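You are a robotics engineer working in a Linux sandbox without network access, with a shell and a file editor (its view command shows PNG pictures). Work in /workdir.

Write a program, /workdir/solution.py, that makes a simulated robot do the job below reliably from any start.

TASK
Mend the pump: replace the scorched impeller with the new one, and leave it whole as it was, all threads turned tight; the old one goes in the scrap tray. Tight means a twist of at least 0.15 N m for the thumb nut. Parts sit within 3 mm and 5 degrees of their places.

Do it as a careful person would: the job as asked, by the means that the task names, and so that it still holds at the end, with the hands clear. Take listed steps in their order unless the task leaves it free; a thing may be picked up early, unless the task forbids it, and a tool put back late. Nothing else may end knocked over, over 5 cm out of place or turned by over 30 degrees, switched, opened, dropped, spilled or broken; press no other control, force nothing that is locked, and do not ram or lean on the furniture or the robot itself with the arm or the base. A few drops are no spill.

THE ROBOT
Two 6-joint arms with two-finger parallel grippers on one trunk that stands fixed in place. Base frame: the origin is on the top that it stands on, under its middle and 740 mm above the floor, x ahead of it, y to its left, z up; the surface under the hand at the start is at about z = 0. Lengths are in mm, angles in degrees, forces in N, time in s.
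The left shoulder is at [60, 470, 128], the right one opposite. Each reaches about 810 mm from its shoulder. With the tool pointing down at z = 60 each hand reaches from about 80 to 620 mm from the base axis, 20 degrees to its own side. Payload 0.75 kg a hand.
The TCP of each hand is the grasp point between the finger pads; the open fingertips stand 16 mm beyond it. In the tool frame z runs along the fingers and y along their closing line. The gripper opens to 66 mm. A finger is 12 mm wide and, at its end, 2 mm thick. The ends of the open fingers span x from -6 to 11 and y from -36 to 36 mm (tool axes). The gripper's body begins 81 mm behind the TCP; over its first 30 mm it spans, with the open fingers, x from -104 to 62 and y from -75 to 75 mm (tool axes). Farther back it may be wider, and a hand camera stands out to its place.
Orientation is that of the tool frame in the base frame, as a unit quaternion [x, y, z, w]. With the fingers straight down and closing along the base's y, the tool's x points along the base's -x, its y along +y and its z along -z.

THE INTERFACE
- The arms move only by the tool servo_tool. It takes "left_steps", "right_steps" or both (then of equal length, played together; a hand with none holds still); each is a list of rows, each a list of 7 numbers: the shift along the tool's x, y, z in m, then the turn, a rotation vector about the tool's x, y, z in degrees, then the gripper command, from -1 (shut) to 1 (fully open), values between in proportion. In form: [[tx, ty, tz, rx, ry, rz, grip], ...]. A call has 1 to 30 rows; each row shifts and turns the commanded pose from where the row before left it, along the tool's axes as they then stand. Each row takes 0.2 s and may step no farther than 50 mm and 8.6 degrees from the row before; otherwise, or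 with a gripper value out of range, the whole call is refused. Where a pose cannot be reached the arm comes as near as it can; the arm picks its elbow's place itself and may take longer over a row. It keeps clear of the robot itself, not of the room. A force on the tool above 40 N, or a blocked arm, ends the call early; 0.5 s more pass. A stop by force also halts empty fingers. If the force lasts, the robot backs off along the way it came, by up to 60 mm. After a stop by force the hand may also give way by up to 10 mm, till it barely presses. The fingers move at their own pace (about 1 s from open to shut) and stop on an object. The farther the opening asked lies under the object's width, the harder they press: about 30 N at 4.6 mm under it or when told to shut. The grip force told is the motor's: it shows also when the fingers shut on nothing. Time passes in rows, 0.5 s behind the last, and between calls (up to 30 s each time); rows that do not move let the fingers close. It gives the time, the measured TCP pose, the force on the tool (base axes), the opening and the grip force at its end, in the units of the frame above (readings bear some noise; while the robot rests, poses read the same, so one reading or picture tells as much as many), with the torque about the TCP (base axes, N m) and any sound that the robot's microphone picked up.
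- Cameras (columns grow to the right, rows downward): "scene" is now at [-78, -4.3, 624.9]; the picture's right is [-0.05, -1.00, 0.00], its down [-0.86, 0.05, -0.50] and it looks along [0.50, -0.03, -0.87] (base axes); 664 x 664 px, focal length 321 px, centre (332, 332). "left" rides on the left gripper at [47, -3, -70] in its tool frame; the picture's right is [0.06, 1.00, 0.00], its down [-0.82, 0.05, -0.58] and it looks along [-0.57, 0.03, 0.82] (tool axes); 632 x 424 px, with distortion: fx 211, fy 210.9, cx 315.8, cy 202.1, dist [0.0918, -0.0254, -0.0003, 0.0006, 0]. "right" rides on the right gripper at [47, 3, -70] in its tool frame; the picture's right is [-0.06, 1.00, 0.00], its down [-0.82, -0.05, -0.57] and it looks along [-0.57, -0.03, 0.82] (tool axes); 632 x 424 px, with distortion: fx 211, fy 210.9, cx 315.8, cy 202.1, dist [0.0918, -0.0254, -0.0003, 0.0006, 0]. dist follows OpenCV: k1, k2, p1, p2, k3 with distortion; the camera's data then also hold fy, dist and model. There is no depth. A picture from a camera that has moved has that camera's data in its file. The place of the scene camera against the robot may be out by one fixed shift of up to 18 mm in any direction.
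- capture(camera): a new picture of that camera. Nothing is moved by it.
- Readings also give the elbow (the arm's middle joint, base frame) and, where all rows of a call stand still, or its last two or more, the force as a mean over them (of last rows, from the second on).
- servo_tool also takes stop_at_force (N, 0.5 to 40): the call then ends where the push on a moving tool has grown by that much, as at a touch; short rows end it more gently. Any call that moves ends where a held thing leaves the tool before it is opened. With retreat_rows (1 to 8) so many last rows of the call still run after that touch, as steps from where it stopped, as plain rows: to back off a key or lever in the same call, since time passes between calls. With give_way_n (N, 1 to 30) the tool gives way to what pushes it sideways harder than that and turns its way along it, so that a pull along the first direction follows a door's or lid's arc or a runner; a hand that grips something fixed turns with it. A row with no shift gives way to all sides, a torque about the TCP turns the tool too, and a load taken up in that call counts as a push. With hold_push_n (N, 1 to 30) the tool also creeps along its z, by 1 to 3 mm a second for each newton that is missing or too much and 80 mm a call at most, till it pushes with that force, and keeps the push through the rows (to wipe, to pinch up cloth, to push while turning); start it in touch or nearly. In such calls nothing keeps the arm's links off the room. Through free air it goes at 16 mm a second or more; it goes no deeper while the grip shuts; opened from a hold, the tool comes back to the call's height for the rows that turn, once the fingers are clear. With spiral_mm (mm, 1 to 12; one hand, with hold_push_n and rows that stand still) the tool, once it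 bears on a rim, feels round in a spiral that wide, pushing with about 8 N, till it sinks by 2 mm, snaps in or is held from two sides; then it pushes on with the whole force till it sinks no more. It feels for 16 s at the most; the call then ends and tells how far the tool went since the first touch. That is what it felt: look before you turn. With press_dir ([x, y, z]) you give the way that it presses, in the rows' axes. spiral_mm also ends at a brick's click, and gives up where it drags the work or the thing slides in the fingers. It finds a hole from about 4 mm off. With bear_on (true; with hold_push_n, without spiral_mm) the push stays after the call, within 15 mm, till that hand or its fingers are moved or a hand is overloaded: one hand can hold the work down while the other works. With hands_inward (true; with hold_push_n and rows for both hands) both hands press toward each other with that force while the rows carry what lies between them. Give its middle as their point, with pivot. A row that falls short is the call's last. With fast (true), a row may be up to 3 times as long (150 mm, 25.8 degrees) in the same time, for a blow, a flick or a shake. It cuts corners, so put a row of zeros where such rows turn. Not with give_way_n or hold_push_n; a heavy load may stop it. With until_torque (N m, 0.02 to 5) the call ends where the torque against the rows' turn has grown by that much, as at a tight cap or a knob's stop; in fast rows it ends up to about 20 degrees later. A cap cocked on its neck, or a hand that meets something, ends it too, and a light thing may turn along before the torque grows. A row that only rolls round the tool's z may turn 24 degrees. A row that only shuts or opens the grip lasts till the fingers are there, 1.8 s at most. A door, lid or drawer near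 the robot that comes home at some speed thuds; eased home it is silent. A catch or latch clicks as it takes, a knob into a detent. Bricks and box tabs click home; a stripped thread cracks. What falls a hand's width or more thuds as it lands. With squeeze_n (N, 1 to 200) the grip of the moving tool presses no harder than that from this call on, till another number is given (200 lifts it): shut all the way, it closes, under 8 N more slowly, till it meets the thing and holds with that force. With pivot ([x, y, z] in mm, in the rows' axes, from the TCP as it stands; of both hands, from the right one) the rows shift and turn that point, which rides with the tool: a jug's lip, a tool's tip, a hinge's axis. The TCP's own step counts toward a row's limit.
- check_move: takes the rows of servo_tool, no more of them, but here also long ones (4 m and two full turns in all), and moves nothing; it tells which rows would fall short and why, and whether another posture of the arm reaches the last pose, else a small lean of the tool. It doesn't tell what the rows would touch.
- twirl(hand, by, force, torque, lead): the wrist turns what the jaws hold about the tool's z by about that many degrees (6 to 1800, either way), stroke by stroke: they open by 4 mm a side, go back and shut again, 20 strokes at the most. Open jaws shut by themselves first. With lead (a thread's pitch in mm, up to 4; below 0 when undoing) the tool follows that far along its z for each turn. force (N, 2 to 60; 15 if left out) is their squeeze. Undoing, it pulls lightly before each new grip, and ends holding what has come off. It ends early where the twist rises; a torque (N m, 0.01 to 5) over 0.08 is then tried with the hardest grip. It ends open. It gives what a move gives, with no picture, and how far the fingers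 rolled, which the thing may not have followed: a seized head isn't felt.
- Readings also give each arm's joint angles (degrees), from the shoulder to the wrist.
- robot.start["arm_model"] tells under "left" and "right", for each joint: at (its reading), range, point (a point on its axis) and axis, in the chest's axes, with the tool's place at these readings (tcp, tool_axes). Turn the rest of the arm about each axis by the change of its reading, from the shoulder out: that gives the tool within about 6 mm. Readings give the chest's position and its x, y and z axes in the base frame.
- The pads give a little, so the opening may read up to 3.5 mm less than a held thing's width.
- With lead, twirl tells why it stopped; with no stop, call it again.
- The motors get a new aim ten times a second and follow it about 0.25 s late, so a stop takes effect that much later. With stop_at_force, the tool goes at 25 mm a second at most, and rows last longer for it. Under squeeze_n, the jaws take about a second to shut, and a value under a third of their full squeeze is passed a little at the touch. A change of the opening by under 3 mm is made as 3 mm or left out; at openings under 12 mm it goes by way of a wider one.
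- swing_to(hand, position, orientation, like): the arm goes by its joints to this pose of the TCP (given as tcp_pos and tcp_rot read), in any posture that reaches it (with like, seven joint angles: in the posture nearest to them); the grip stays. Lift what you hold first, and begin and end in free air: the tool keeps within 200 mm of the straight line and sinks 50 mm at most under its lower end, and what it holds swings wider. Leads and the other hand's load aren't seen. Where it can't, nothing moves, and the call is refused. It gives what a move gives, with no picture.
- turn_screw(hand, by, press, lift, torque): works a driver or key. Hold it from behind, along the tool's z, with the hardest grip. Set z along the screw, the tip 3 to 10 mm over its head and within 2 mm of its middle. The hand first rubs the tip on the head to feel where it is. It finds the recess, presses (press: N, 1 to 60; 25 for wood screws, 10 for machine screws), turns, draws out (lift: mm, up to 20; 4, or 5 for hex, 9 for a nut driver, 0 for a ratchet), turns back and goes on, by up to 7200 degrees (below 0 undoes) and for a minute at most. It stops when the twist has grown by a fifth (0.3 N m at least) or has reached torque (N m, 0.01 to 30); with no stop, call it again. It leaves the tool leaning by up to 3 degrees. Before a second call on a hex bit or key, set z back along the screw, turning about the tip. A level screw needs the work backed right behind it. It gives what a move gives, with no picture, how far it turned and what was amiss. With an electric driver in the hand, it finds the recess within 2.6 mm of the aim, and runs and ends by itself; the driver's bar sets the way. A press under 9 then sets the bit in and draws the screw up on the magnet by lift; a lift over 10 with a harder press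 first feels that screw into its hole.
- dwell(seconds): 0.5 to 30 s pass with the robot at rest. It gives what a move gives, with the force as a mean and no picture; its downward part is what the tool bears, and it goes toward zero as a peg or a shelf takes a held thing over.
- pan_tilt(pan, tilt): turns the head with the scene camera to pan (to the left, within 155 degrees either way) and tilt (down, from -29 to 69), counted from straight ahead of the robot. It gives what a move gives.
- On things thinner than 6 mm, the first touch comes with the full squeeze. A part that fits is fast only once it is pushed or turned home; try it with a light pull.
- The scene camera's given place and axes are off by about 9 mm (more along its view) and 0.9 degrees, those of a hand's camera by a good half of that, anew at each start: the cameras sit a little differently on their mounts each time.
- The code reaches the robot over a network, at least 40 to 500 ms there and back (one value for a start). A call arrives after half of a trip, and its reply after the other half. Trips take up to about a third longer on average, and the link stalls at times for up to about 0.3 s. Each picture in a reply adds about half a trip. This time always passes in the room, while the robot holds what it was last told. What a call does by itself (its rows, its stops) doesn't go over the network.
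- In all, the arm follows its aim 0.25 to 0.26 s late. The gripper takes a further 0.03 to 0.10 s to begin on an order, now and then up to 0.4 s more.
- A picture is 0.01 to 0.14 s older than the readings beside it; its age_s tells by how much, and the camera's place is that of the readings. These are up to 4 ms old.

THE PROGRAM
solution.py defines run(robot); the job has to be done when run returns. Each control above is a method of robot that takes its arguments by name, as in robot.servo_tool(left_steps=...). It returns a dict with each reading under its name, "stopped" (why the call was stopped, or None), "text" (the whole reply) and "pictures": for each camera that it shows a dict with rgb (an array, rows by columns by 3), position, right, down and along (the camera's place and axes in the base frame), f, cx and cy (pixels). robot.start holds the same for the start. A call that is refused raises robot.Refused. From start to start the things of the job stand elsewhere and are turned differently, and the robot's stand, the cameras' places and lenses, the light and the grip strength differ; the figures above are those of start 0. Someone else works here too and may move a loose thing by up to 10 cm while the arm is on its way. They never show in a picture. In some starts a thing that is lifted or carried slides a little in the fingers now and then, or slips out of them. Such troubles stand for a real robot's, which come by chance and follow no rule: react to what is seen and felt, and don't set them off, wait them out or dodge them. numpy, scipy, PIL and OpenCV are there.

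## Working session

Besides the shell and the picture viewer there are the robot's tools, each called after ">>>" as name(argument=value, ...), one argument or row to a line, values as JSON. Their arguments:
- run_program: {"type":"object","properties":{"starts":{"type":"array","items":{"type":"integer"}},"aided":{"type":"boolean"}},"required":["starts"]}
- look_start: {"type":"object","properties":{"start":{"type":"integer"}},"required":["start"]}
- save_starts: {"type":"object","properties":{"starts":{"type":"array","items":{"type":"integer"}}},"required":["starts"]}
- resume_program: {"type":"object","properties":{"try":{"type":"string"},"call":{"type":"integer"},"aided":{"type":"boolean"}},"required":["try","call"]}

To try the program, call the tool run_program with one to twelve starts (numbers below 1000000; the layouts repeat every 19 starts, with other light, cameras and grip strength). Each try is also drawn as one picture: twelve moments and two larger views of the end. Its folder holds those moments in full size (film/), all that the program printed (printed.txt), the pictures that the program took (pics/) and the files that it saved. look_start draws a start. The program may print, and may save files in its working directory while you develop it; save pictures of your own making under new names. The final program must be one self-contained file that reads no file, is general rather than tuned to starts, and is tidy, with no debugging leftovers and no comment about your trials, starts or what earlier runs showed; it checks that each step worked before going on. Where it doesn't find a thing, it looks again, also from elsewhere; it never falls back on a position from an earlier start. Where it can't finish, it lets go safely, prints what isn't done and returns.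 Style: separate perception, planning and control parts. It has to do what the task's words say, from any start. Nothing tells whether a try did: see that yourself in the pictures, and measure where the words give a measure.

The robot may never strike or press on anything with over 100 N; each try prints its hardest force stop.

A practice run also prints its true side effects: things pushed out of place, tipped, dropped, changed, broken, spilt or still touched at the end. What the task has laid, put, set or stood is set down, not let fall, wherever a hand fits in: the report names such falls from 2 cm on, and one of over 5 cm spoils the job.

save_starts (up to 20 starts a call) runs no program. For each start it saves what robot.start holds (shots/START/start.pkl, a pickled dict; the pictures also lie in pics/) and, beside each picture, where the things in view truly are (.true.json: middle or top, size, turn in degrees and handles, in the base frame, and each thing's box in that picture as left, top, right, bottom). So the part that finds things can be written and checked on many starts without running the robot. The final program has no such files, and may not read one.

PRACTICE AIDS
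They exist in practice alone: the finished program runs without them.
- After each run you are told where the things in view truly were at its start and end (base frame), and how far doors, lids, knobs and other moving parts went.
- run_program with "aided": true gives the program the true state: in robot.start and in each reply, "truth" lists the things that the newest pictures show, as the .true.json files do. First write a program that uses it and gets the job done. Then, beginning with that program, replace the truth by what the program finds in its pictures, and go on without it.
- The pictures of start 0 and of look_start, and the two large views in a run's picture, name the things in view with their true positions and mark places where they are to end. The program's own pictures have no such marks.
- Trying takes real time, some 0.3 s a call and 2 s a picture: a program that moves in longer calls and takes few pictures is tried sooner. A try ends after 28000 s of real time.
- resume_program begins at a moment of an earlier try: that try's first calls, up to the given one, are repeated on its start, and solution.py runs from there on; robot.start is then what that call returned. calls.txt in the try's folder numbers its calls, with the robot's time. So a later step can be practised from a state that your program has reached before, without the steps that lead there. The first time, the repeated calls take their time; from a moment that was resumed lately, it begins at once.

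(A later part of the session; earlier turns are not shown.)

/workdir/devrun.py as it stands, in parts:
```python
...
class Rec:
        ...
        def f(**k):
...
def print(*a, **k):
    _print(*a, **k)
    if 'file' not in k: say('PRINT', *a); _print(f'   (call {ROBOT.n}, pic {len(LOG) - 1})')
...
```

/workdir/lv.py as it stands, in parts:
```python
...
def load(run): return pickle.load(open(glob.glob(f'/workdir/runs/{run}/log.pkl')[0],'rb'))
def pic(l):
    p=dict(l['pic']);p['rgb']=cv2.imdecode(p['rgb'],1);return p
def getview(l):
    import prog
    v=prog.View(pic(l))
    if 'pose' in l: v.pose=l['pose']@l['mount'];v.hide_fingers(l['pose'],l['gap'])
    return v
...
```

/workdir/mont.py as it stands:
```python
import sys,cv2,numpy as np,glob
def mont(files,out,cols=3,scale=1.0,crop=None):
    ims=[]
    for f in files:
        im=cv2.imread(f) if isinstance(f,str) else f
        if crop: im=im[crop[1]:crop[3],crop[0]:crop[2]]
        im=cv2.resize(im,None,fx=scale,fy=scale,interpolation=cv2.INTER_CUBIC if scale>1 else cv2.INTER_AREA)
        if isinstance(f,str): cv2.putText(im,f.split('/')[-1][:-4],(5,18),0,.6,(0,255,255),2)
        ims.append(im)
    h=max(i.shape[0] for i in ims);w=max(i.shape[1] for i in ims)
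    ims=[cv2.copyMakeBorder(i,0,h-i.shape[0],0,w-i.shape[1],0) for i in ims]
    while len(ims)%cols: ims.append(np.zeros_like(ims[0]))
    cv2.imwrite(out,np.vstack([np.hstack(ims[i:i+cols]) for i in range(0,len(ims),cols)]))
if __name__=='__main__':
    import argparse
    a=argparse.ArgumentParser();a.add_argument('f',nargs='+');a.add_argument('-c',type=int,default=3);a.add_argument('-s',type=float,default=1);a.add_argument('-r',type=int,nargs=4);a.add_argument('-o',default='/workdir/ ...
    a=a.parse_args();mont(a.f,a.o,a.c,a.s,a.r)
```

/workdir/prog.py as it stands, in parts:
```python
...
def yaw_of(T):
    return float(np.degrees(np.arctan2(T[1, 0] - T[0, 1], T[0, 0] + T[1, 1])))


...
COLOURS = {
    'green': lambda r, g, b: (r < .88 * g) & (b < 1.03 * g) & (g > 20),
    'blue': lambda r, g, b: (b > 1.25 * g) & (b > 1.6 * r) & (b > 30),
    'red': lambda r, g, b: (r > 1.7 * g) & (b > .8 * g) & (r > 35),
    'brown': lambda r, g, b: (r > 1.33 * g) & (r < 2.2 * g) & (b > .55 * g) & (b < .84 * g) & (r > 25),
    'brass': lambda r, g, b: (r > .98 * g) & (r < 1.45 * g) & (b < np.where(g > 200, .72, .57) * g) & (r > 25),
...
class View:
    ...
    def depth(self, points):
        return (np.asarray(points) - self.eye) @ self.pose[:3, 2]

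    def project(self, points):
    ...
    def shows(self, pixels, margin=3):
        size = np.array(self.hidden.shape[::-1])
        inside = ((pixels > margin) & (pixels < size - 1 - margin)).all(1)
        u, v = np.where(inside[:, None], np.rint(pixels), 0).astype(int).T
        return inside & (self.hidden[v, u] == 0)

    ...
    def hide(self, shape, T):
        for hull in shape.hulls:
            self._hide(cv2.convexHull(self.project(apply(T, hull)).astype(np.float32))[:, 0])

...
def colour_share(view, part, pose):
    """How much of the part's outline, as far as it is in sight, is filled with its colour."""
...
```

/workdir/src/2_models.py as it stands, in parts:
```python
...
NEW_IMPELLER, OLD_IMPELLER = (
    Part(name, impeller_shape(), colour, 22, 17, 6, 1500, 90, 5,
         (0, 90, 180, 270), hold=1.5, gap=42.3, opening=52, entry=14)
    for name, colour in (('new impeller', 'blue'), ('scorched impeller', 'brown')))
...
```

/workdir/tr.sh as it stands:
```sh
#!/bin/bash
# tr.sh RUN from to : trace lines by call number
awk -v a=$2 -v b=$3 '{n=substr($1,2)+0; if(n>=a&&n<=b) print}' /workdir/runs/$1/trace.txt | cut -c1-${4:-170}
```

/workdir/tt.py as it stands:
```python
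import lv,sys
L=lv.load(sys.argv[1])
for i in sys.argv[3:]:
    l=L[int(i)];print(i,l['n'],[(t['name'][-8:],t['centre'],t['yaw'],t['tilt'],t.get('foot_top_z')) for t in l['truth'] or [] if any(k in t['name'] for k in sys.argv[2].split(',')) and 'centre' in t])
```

```bash
cd /workdir && ./tr.sh 022_start32 36 64 190 | grep -v 'track'; python tt.py 022_start32 motor,nut 15 16 17 18 19 20 21
```

```text
[36 t66 p9]   roll 24 (0, 32) True twist 0.0 l tip [322.76  15.82 117.19] F[-1.2  1.9 -0.1] gap 32.4
[37 t66 p10]     pump 0 0.89 218 [ 0.01 -0.07  0.04 -0.05  0.01  0.02]
[37 t66 p10]   nut height 1.29
[38 t74 p10]   roll 24 (0, 32) True twist -0.03 l tip [322.77  15.76 116.67] F[ 0.8 -0.9 -0.1] gap 32.0
[39 t74 p11]     pump 0 0.89 218 [ 0.03 -0.02  0.04  0.01 -0.01  0.02]
[39 t74 p11]   nut height 1.83
[40 t81 p11]   roll 24 (0, 32) True twist 0.01 l tip [322.03  15.36 116.81] F[-1.2  1.8 -0.3] gap 32.0
[41 t81 p12]     pump 0 0.9 224 [ 0.   -0.19 -0.08 -0.06 -0.04  0.01]
[41 t81 p12]   nut height 2.11
[42 t88 p12]   roll 24 (0, 32) True twist -0.02 l tip [322.29  15.43 117.05] F[ 0.8 -0.6  0.7] gap 32.0
[43 t88 p13]     pump 0 0.9 222 [ 0.14  0.05  0.15  0.01 -0.04  0.04]
[43 t88 p13]   nut height 2.54
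[44 t95 p13]   roll 24 (0, 32) True twist 0.02 l tip [322.57  15.55 118.15] F[-0.4  1.3  0.2] gap 31.6
[45 t95 p14]     pump 0 0.91 227 [ 0.23  0.11 -0.2   0.05 -0.05  0.02]
[45 t95 p14]   nut height 2.98
[46 t103 p14]   roll 24 (0, 32) True twist -0.01 l tip [322.69  15.04 117.93] F[-0.7  1.2  0.2] gap 32.0
[47 t103 p15]     pump 0 0.89 221 [ 0.4  -0.81 -0.1  -0.14 -0.06  0.04]
[47 t103 p15]   nut height 3.46
[48 t110 p15]   roll 24 (0, 32) True twist 0.01 l tip [322.28  15.61 118.07] F[-1.   2.7 -1.1] gap 31.6
[49 t110 p16]     pump 0 0.92 230 [-0.09  0.24 -0.61  0.03 -0.02 -0.05]
[49 t110 p16]   nut height 3.77
[50 t118 p16]   roll 24 (0, 32) True twist -0.01 l tip [321.34  16.32 118.37] F[-1.5  3.8 -1.1] gap 32.0
[51 t118 p17]     pump 0 0.87 223 [-0.6   0.83  0.5   0.13  0.15 -0.04]
[51 t118 p17]   nut height 4.28
[52 t119 p17]   settle 1 [-0.08 -0.23  0.6  -0.15 -0.37 -0.16] [ 0.1  1.2 -1.3]
[54 t127 p17]   roll 24 (0, 32) True twist -0.01 l tip [322.23  15.01 119.69] F[ 0.4  0.4 -0.4] gap 32.0
[55 t127 p18]     pump 0 0.91 231 [ 0.26 -0.28  0.06 -0.02 -0.1   0.04]
[55 t127 p18]   nut height 4.61
[56 t129 p18]   settle 1 [ 0.12  0.33 -0.66  0.04 -0.54  0.03] [ 1.1 -3.1  1. ]
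[57 t130 p18]   roll 1 (0, 0) True twist 0.03 l tip [322.55  15.51 119.88] F[ 2.1 -4.5  0.5] gap 21.4
[58 t132 p18]   follow 4 l tip [318.72  15.62 123.56] F[ -4.8   4.6 -16.3] gap 21.4 err [-3.71  0.01 -3.32] j [60. 34. 56. -0. 88. 11.]
[59 t134 p18]   follow 6 l tip [319.42  15.56 122.85] F[ 1.7 -0.2 -8.8] gap 21.4 err [  0.87  -0.39 -12.71] j [60. 36. 54. -0. 90. 11.]
[60 t134 p19] PARK
[61 t134 p20] parking [380.29 178.55  11.  ]
[61 t134 p20] parking [419.96  58.44  11.  ]
[62 t139 p20] REPLY stopped in row 13 (left hand): the force on the tool passed its limit at 51 N (the readings are from after the stop); the commanded pose is now the measured one ['stops s
[62 t139 p20] PRINT the left arm was stopped: stopped in row 13 (left hand): the force on the tool passed its limit at 51 N (the readings are from after the stop); the commanded pose is now 
[62 t139 p20] RECOVER
[63 t142 p20] REPLY None ['stops so far: 1, the hardest at 51 N']
[63 t142 p20]   follow 12 l tip [392.93  34.74 133.17] F[ -6.2   7.4 -21.6] gap 21.4 err [ -1.58   0.4  -21.7 ] j [ 52.  41.  43.   2.  93. -30.]
[63 t142 p20] PARK
[64 t142 p21] parking [380.37 208.55  11.  ]
[64 t142 p21] parking [230.23 158.95  11.  ]
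15 47 [('humb nut', [327.0, 20.0, 121.0], -43.0, 0, [114.0, 128.0]), ('humb nut', [259.0, 64.0, 118.0], -90.0, 0, [111.0, 125.0]), ('humb nut', [259.0, -23.0, 118.0], -90.0, 0, [111.0, 125.0]), ('mp motor', [280.0, 20.0, 67.0], -90.0, 0, [11.0, 123.0])]
16 49 [('humb nut', [327.0, 20.0, 122.0], 144.0, 0, [115.0, 129.0]), ('humb nut', [259.0, 64.0, 118.0], -90.0, 0, [111.0, 125.0]), ('humb nut', [259.0, -23.0, 118.0], -90.0, 0, [111.0, 125.0]), ('mp motor', [280.0, 20.0, 67.0], -90.0, 0, [11.0, 123.0])]
17 51 [('humb nut', [327.0, 20.0, 122.0], -28.0, 0, [115.0, 129.0]), ('humb nut', [259.0, 64.0, 118.0], -90.0, 0, [111.0, 125.0]), ('humb nut', [259.0, -23.0, 118.0], -90.0, 0, [111.0, 125.0]), ('mp motor', [280.0, 20.0, 67.0], -90.0, 0, [11.0, 123.0])]
18 55 [('humb nut', [327.0, 20.0, 123.0], 159.0, 0, [116.0, 130.0]), ('humb nut', [259.0, 64.0, 118.0], -90.0, 0, [111.0, 125.0]), ('humb nut', [259.0, -23.0, 118.0], -90.0, 0, [111.0, 125.0]), ('mp motor', [280.0, 20.0, 67.0], -90.0, 0, [11.0, 123.0])]
19 60 [('humb nut', [324.0, 20.0, 125.0], 161.0, 1, [118.0, 132.0]), ('humb nut', [256.0, 64.0, 119.0], -90.0, 1, [111.0, 126.0]), ('humb nut', [256.0, -23.0, 119.0], -90.0, 1, [111.0, 126.0]), ('mp motor', [278.0, 20.0, 68.0], -90.0, 1, [11.0, 126.0])]
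20 61 [('humb nut', [324.0, 20.0, 125.0], 161.0, 1, [117.0, 132.0]), ('humb nut', [256.0, 64.0, 119.0], -90.0, 1, [111.0, 126.0]), ('humb nut', [256.0, -23.0, 119.0], -90.0, 1, [111.0, 126.0]), ('mp motor', [279.0, 20.0, 68.0], -90.0, 1, [11.0, 125.0])]
21 64 [('humb nut', [397.0, 39.0, 140.0], 136.0, 11, [130.0, 150.0]), ('humb nut', [347.0, 100.0, 122.0], -108.0, 11, [113.0, 131.0]), ('humb nut', [321.0, 17.0, 122.0], -108.0, 11, [113.0, 131.0]), ('mp motor', [364.0, 49.0, 76.0], -108.0, 11, [10.0, 142.0])]
```

```bash
cd /workdir && ls runs/022_start34 runs/022_start34/film | head -40; cat runs/022_start34/printed.txt; ./tr.sh 022_start34 196 212 200; python tt.py 022_start34 nut 57 58 59 60 61 62
```

```text
runs/022_start34:
calls.pkl
calls.txt
cp0.pkl
cp1.pkl
cp2.pkl
cp3.pkl
film
film.png
log.pkl
pics
printed.txt
solution.py
trace.txt

runs/022_start34/film:
00_0s.png
01_17s.png
02_45s.png
03_73s.png
04_101s.png
05_129s.png
06_163s.png
07_217s.png
08_275s.png
09_334s.png
10_411s.png
11_494s.png
0 find the pump call 0 | 1 take off nut 1 call 11 | 2 take off nut 2 call 71 | 3 take off nut 3 call 158 | the thumb nut slipped out of the fingers; trying again
   (call 203, pic 60)
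GIVING UP the thumb nut is not found
   (call 252, pic 83)
[196 t391 p57]   roll 24 (0, 32) True twist 0.03 r tip [256.5  -70.78 119.96] F[-0.1 -0.4  0.1] gap 31.8
[197 t391 p58]     pump 0 0.62 130 [-0.14  0.06  0.03  0.07  0.   -0.  ]
[197 t391 p58]     track thumb nut 0.85 61 [ 0.42  0.23 -0.05 -0.15  0.02  0.  ]
[197 t391 p58]   nut height 4.01
[197 t391 p58]   settle 0 [-0.27 -0.09  0.18  0.09  0.08  0.18] [-0.1 -0.4  0.1]
[198 t393 p58]   roll 1 (0, 0) True twist 0.0 r tip [256.63 -70.48 119.88] F[1.3 2.  4.3] gap 21.0
[199 t394 p58]   follow 4 r tip [257.46 -69.99 126.57] F[ 0.1  0.2 -2. ] gap 21.0 err [ 0.8   0.52 -0.31] j [64. 18. 82. -0. 79. 48.]
[200 t396 p58]   follow 6 r tip [257.51 -69.54 136.5 ] F[ 0.1  0.4 -2. ] gap 21.0 err [ 0.1   0.51 -2.07] j [64. 18. 81. -0. 81. 48.]
[201 t396 p59]     track thumb nut 0.89 39 [ 1.22  0.74  0.11 -0.8   0.52  0.  ]
[201 t396 p59] PARK
[202 t396 p60] parking [ 424.8  -158.04   11.  ]
[202 t396 p60] parking [ 435.93 -317.97   11.  ]
[203 t400 p60] REPLY stopped in row 9 (right hand): the held thing left the tool; the commanded pose is now the measured one ['heard: thud', 'stopped in row 9 (right hand): the held thing left the too
[203 t400 p60] PRINT the thumb nut slipped out of the fingers; trying again
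[203 t400 p60] RECOVER
[205 t402 p60]   roll 1 (0, 10.0) True twist 0.03 r tip [ 317.88 -155.15   79.19] F[0.8 1.  0.1] gap 9.9
[206 t405 p60]   follow 12 r tip [ 316.47 -156.94  125.3 ] F[ 0.   0.  -2.1] gap 9.9 err [-1.44 -1.79  1.11] j [51. 10. 94. -1. 75. 58.]
[207 t405 p61]     track thumb nut 0.54 38 [-0.08 -0.25 -1.94  0.01  0.03  0.  ]
[207 t405 p61]     find thumb nut 0.54 38 [ 254.61 -185.15  -20.13    0.01    0.03    5.04]
[207 t405 p61]     find thumb nut 0.71 48 [ 337.15 -378.37   19.01   37.02   -8.37   24.97]
[207 t405 p61]     colour 0.23
[207 t405 p61]     find thumb nut 0.67 44 [ 351.19 -404.16   -0.91   37.46    2.74   -6.25]
[207 t405 p61]     colour 0.1
[207 t405 p61]     track thumb nut 0.24 17 [ 0.12 -0.09 -0.18  0.   -0.    0.  ]
[207 t405 p61]     find thumb nut 0.24 17 [ 323.04 -175.08   12.96    0.     -0.      6.  ]
[207 t405 p61] SEARCH
[207 t405 p61] REST
[207 t405 p61] REST
[208 t411 p61]   follow 13 r tip [ 268.   -389.69  229.96] F[-0.2  0.4 -1.4] gap 9.9 err [-2.23  0.01 -0.04] j [ 21. -27. 113.   1.  92.  23.]
[209 t411 p62] ENGAGE
[209 t411 p62] REST
[210 t414 p62]   follow 13 r tip [ 261.27 -176.31   94.79] F[-1.8 -2.7 -1.2] gap 9.9 err [-1.05 -1.25 -0.21] j [ 56.   3. 109.  -1.  67.  13.]
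[211 t414 p63]     track thumb nut 0.5 36 [ 0.06  0.05 -0.28 -0.01 -0.01  0.  ]
[211 t414 p63]     find thumb nut 0.5 36 [ 262.26 -173.16    7.28   -0.01   -0.     19.29]
[211 t414 p63]     find thumb nut 0 0 
[211 t414 p63] ENGAGE
[211 t414 p63] REST
[212 t417 p63]   follow 4 r tip [ 318.32 -155.86   95.07] F[-2.2 -2.5 -0.4] gap 9.9 err [-0.4  -0.7   0.07] j [51. 12. 97. -1. 70.  8.]
57 195 [('humb nut', [395.0, -269.0, 18.0], 140.0, 0, [11.0, 25.0]), ('humb nut', [425.0, -41.0, 18.0], -29.0, 0, [11.0, 25.0]), ('humb nut', [259.0, -74.0, 123.0], -172.0, 0, [116.0, 130.0])]
58 197 [('humb nut', [395.0, -269.0, 18.0], 140.0, 0, [11.0, 25.0]), ('humb nut', [425.0, -41.0, 18.0], -29.0, 0, [11.0, 25.0]), ('humb nut', [258.0, -74.0, 123.0], 16.0, 0, [116.0, 130.0])]
59 201 [('humb nut', [395.0, -269.0, 18.0], 140.0, 0, [11.0, 25.0]), ('humb nut', [425.0, -41.0, 18.0], -29.0, 0, [11.0, 25.0]), ('humb nut', [259.0, -73.0, 140.0], 15.0, 0, [132.0, 147.0])]
60 202 [('humb nut', [395.0, -269.0, 18.0], 140.0, 0, [11.0, 25.0]), ('humb nut', [425.0, -41.0, 18.0], -29.0, 0, [11.0, 25.0]), ('humb nut', [259.0, -73.0, 140.0], 15.0, 0, [133.0, 147.0])]
61 207 [('humb nut', [395.0, -269.0, 18.0], 140.0, 0, [11.0, 25.0]), ('humb nut', [425.0, -41.0, 18.0], -29.0, 0, [11.0, 25.0]), ('humb nut', [262.0, -179.0, 22.0], 4.0, 90, [8.0, 36.0])]
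62 209 [('humb nut', [395.0, -269.0, 18.0], 140.0, 0, [11.0, 25.0]), ('humb nut', [425.0, -41.0, 18.0], -29.0, 0, [11.0, 25.0]), ('humb nut', [262.0, -179.0, 22.0], 4.0, 90, [8.0, 36.0])]
```

```bash
cd /workdir && python lv.py 022_start34 58 61 62 63 -c 2 -s 1.4 -n
```

```text
(no output)
```

View /workdir/v/a.png

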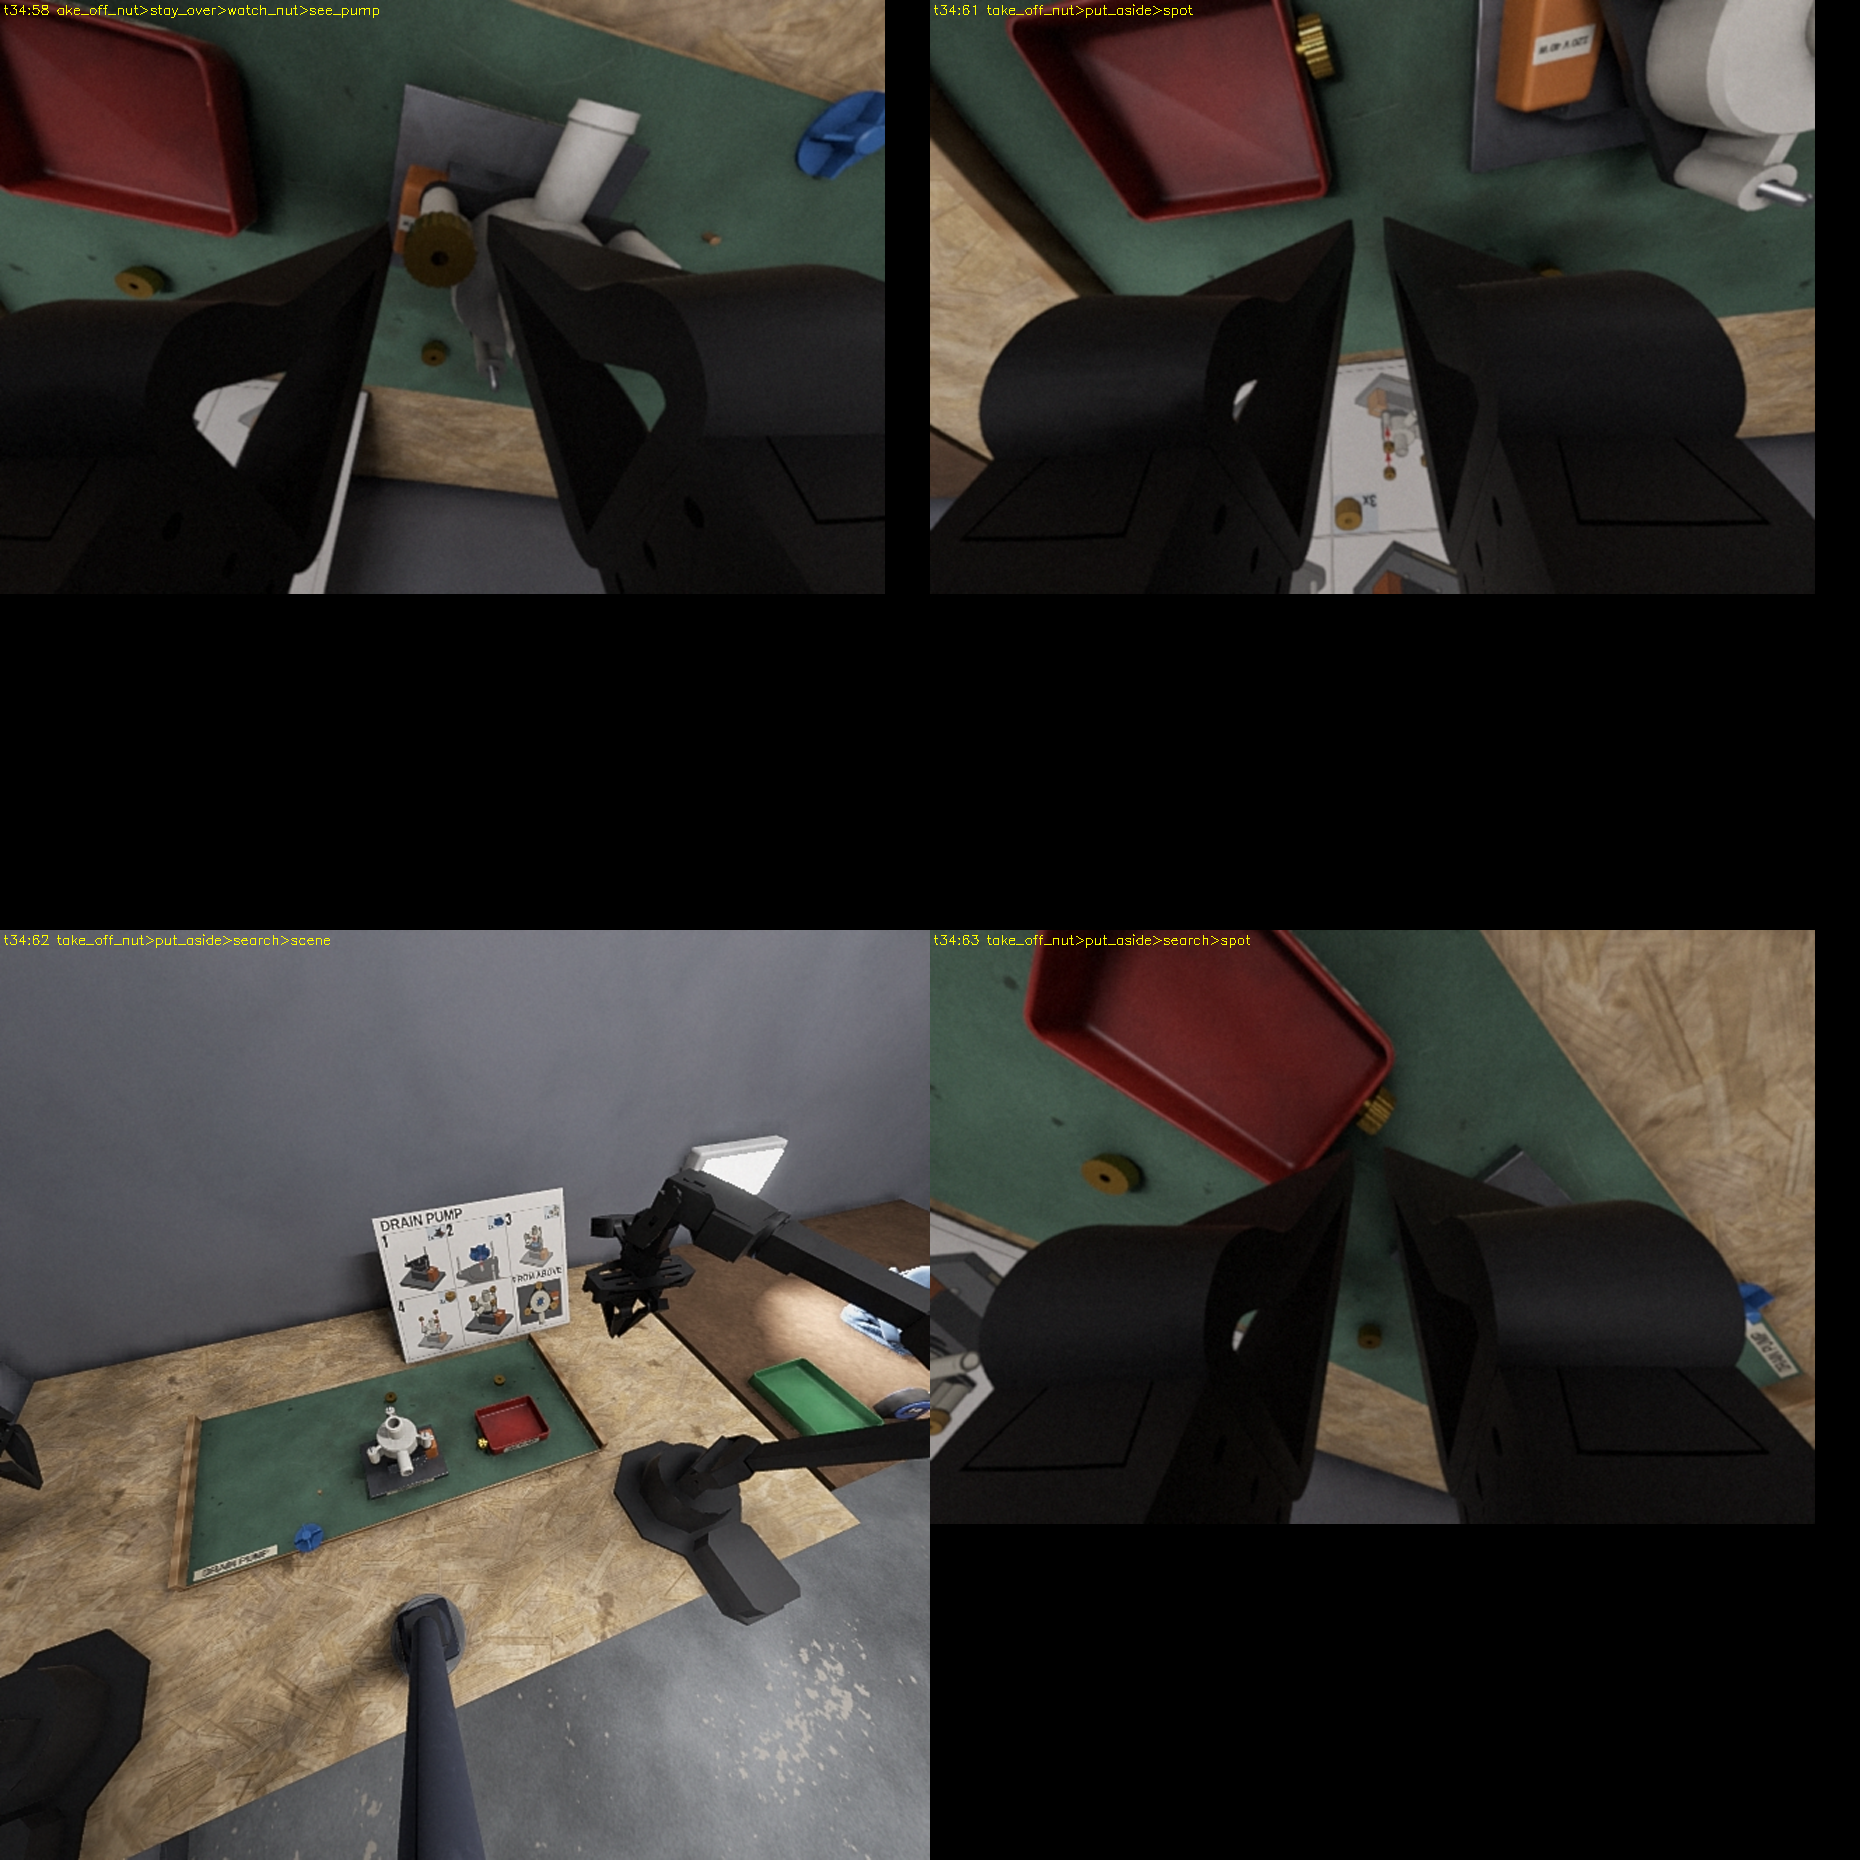

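```bash
cd /workdir && cat > t21.py <<'E'
import lv,glob,os,numpy as np,prog as P,cv2
np.set_printoptions(precision=2,suppress=True,linewidth=200)
for d in sorted(glob.glob('runs/02[12]_*')):
    run=os.path.basename(d);L=lv.load(run)
    for i,l in enumerate(L):
        fs=[f for f in l['fits'] if f['name']=='scrap tray']
        if not fs or 'see_tray' not in l['where']: continue
        v=lv.getview(l);v.hide(P.OLD_IMPELLER.shape,l['pose']@l['hold']);f=fs[0]
        out=[]
        for a,b in ((1.7,.8),(1.5,.8),(1.35,.82),(1.25,.84)):
            P.COLOURS['red']=lambda r,g,b_,a=a,b=b:(r>a*g)&(b_>b*g)&(r>30)
            out.append(P.colour_share(v,P.TRAY,f['pose']))
        t=[t for t in l['truth'] if t['name']=='scrap tray']
        print(run,i,round(f['share'],2),f['count'],np.array(out),f['pose'][:3,3],round(P.yaw_of(f['pose'])),t and (t[0]['centre'],t[0]['yaw']))
        break
E
python t21.py
```

```text
021_start0 78 0.92 47 [0.82 0.83 0.82 0.8 ] [ 280.93 -199.12   11.22] 91 ([281.0, -195.0, 25.0], -90.0)
021_start1 74 0.95 36 [0.9  0.91 0.89 0.87] [ 277.15 -283.77    5.02] 91 ([281.0, -295.0, 25.0], -90.0)
021_start18 77 0.56 28 [0.76 0.76 0.75 0.74] [ 283.03 -200.15    7.72] 90 ([281.0, -195.0, 25.0], -90.0)
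021_start2 73 0.95 37 [0.87 0.88 0.87 0.85] [ 280.66 -345.03    9.16] 91 ([281.0, -345.0, 25.0], -90.0)
021_start4 81 1.0 38 [0.89 0.89 0.88 0.85] [ 276.82 -191.18    6.78] 91 ([281.0, -195.0, 25.0], -90.0)
021_start9 79 0.96 53 [0.83 0.84 0.83 0.81] [ 277.56 -197.26    8.81] 91 ([281.0, -195.0, 25.0], -90.0)
022_start20 74 0.96 53 [0.77 0.78 0.77 0.75] [ 277.91 -290.18   10.13] 90 ([281.0, -295.0, 25.0], -90.0)
022_start22 73 0.93 39 [0.83 0.84 0.83 0.81] [ 282.58 -340.66    7.94] 91 ([281.0, -345.0, 25.0], -90.0)
022_start23 78 0.97 38 [0.92 0.92 0.91 0.89] [ 276.  -197.5    9.6] 89 ([281.0, -195.0, 25.0], -90.0)
022_start27 78 0.98 42 [0.83 0.84 0.82 0.8 ] [ 278.53 -201.17   11.07] 92 ([281.0, -195.0, 25.0], -90.0)
022_start28 82 1.0 39 [0.86 0.87 0.85 0.83] [ 280.34 -195.55    9.07] 88 ([281.0, -195.0, 25.0], -90.0)
022_start29 74 0.87 48 [0.71 0.79 0.81 0.78] [ 280.83 -247.78    8.32] 88 ([281.0, -245.0, 25.0], -90.0)
022_start33 77 0.75 41 [0.76 0.77 0.76 0.75] [ 283.42 -187.55    9.98] 89 ([281.0, -195.0, 25.0], -90.0)
022_start35 74 1.0 36 [0.65 0.73 0.77 0.75] [ 285.45 -291.9     8.83] 91 ([281.0, -295.0, 25.0], -90.0)
022_start36 79 0.97 36 [0.83 0.84 0.81 0.78] [ 281.55 -177.9     5.56] 89 ([281.0, -195.0, 25.0], -90.0)
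022_start37 78 0.51 24 [0.73 0.73 0.72 0.7 ] [ 284.02 -195.97    8.48] 92 ([281.0, -195.0, 25.0], -90.0)
```

```bash
cd /workdir && python - <<'E'
import lv,cv2,numpy as np,prog as P
from mont import mont
L=lv.load('022_start34');ims=[]
for i in range(61,84):
    l=L[i]
    if l['cam']=='scene': continue
    v=lv.getview(l);p=v.project(np.array([262,-179,22.]))
    if not v.shows(p[None],20)[0] or v.depth(np.array([262,-179,22.]))>230: continue
    u,w=np.rint(p).astype(int);im=cv2.copyMakeBorder(lv.pic(l)['rgb'][:,:,::-1],50,50,50,50,0)[w:w+100,u:u+100]
    im=cv2.resize(im,None,fx=5,fy=5,interpolation=cv2.INTER_CUBIC);cv2.putText(im,str(i),(3,14),0,.5,(0,255,255));ims.append(im)
mont(ims[:8],'v/a.png',4)
E
for r in 22 23 27 28 29 33 36 37; do for s in 8 9 10; do awk -v s=$s '/=====/{on=($5==s)} on' runs/022_start$r/trace.txt | grep 'load \[' | tail -1 | sed -E 's/.*load//' | tr '\n' ' '; done; echo; done
```

```text
 [ 47.55   0.05 115.7 ] tilt 0.7  [-20.71  43.18 115.66] tilt 1.0  [-20.8  -43.79 115.55] tilt 0.6 
 [ 47.49   0.48 115.75] tilt 0.7  [-20.39  43.69 115.37] tilt 0.3  [-20.72 -43.18 115.64] tilt 0.4 
 [ 48.03  -0.06 115.25] tilt 0.4  [-20.41  42.98 115.53] tilt 0.8  [-20.09 -44.05 115.04] tilt 0.7 
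 [ 47.54   0.38 115.88] tilt 0.7  [-20.45  44.08 115.65] tilt 1.1  [-20.93 -43.15 115.99] tilt 0.2 
 [ 47.78  -0.19 115.42] tilt 1.1  [-20.43  43.27 115.72] tilt 0.7  [-20.82 -43.62 114.78] tilt 0.2 
 [ 47.9   -0.   115.71] tilt 0.1  [-20.28  43.78 115.32] tilt 0.4  [-20.3  -43.31 115.21] tilt 0.7 
 [ 48.61   0.19 114.57] tilt 0.6  [-19.46  43.67 114.48] tilt 0.5  [-20.23 -43.78 115.15] tilt 0.7 
 [ 47.35  -0.04 116.01] tilt 0.8  [-20.8   43.29 115.39] tilt 0.4  [-20.63 -43.34 115.42] tilt 0.9 
```

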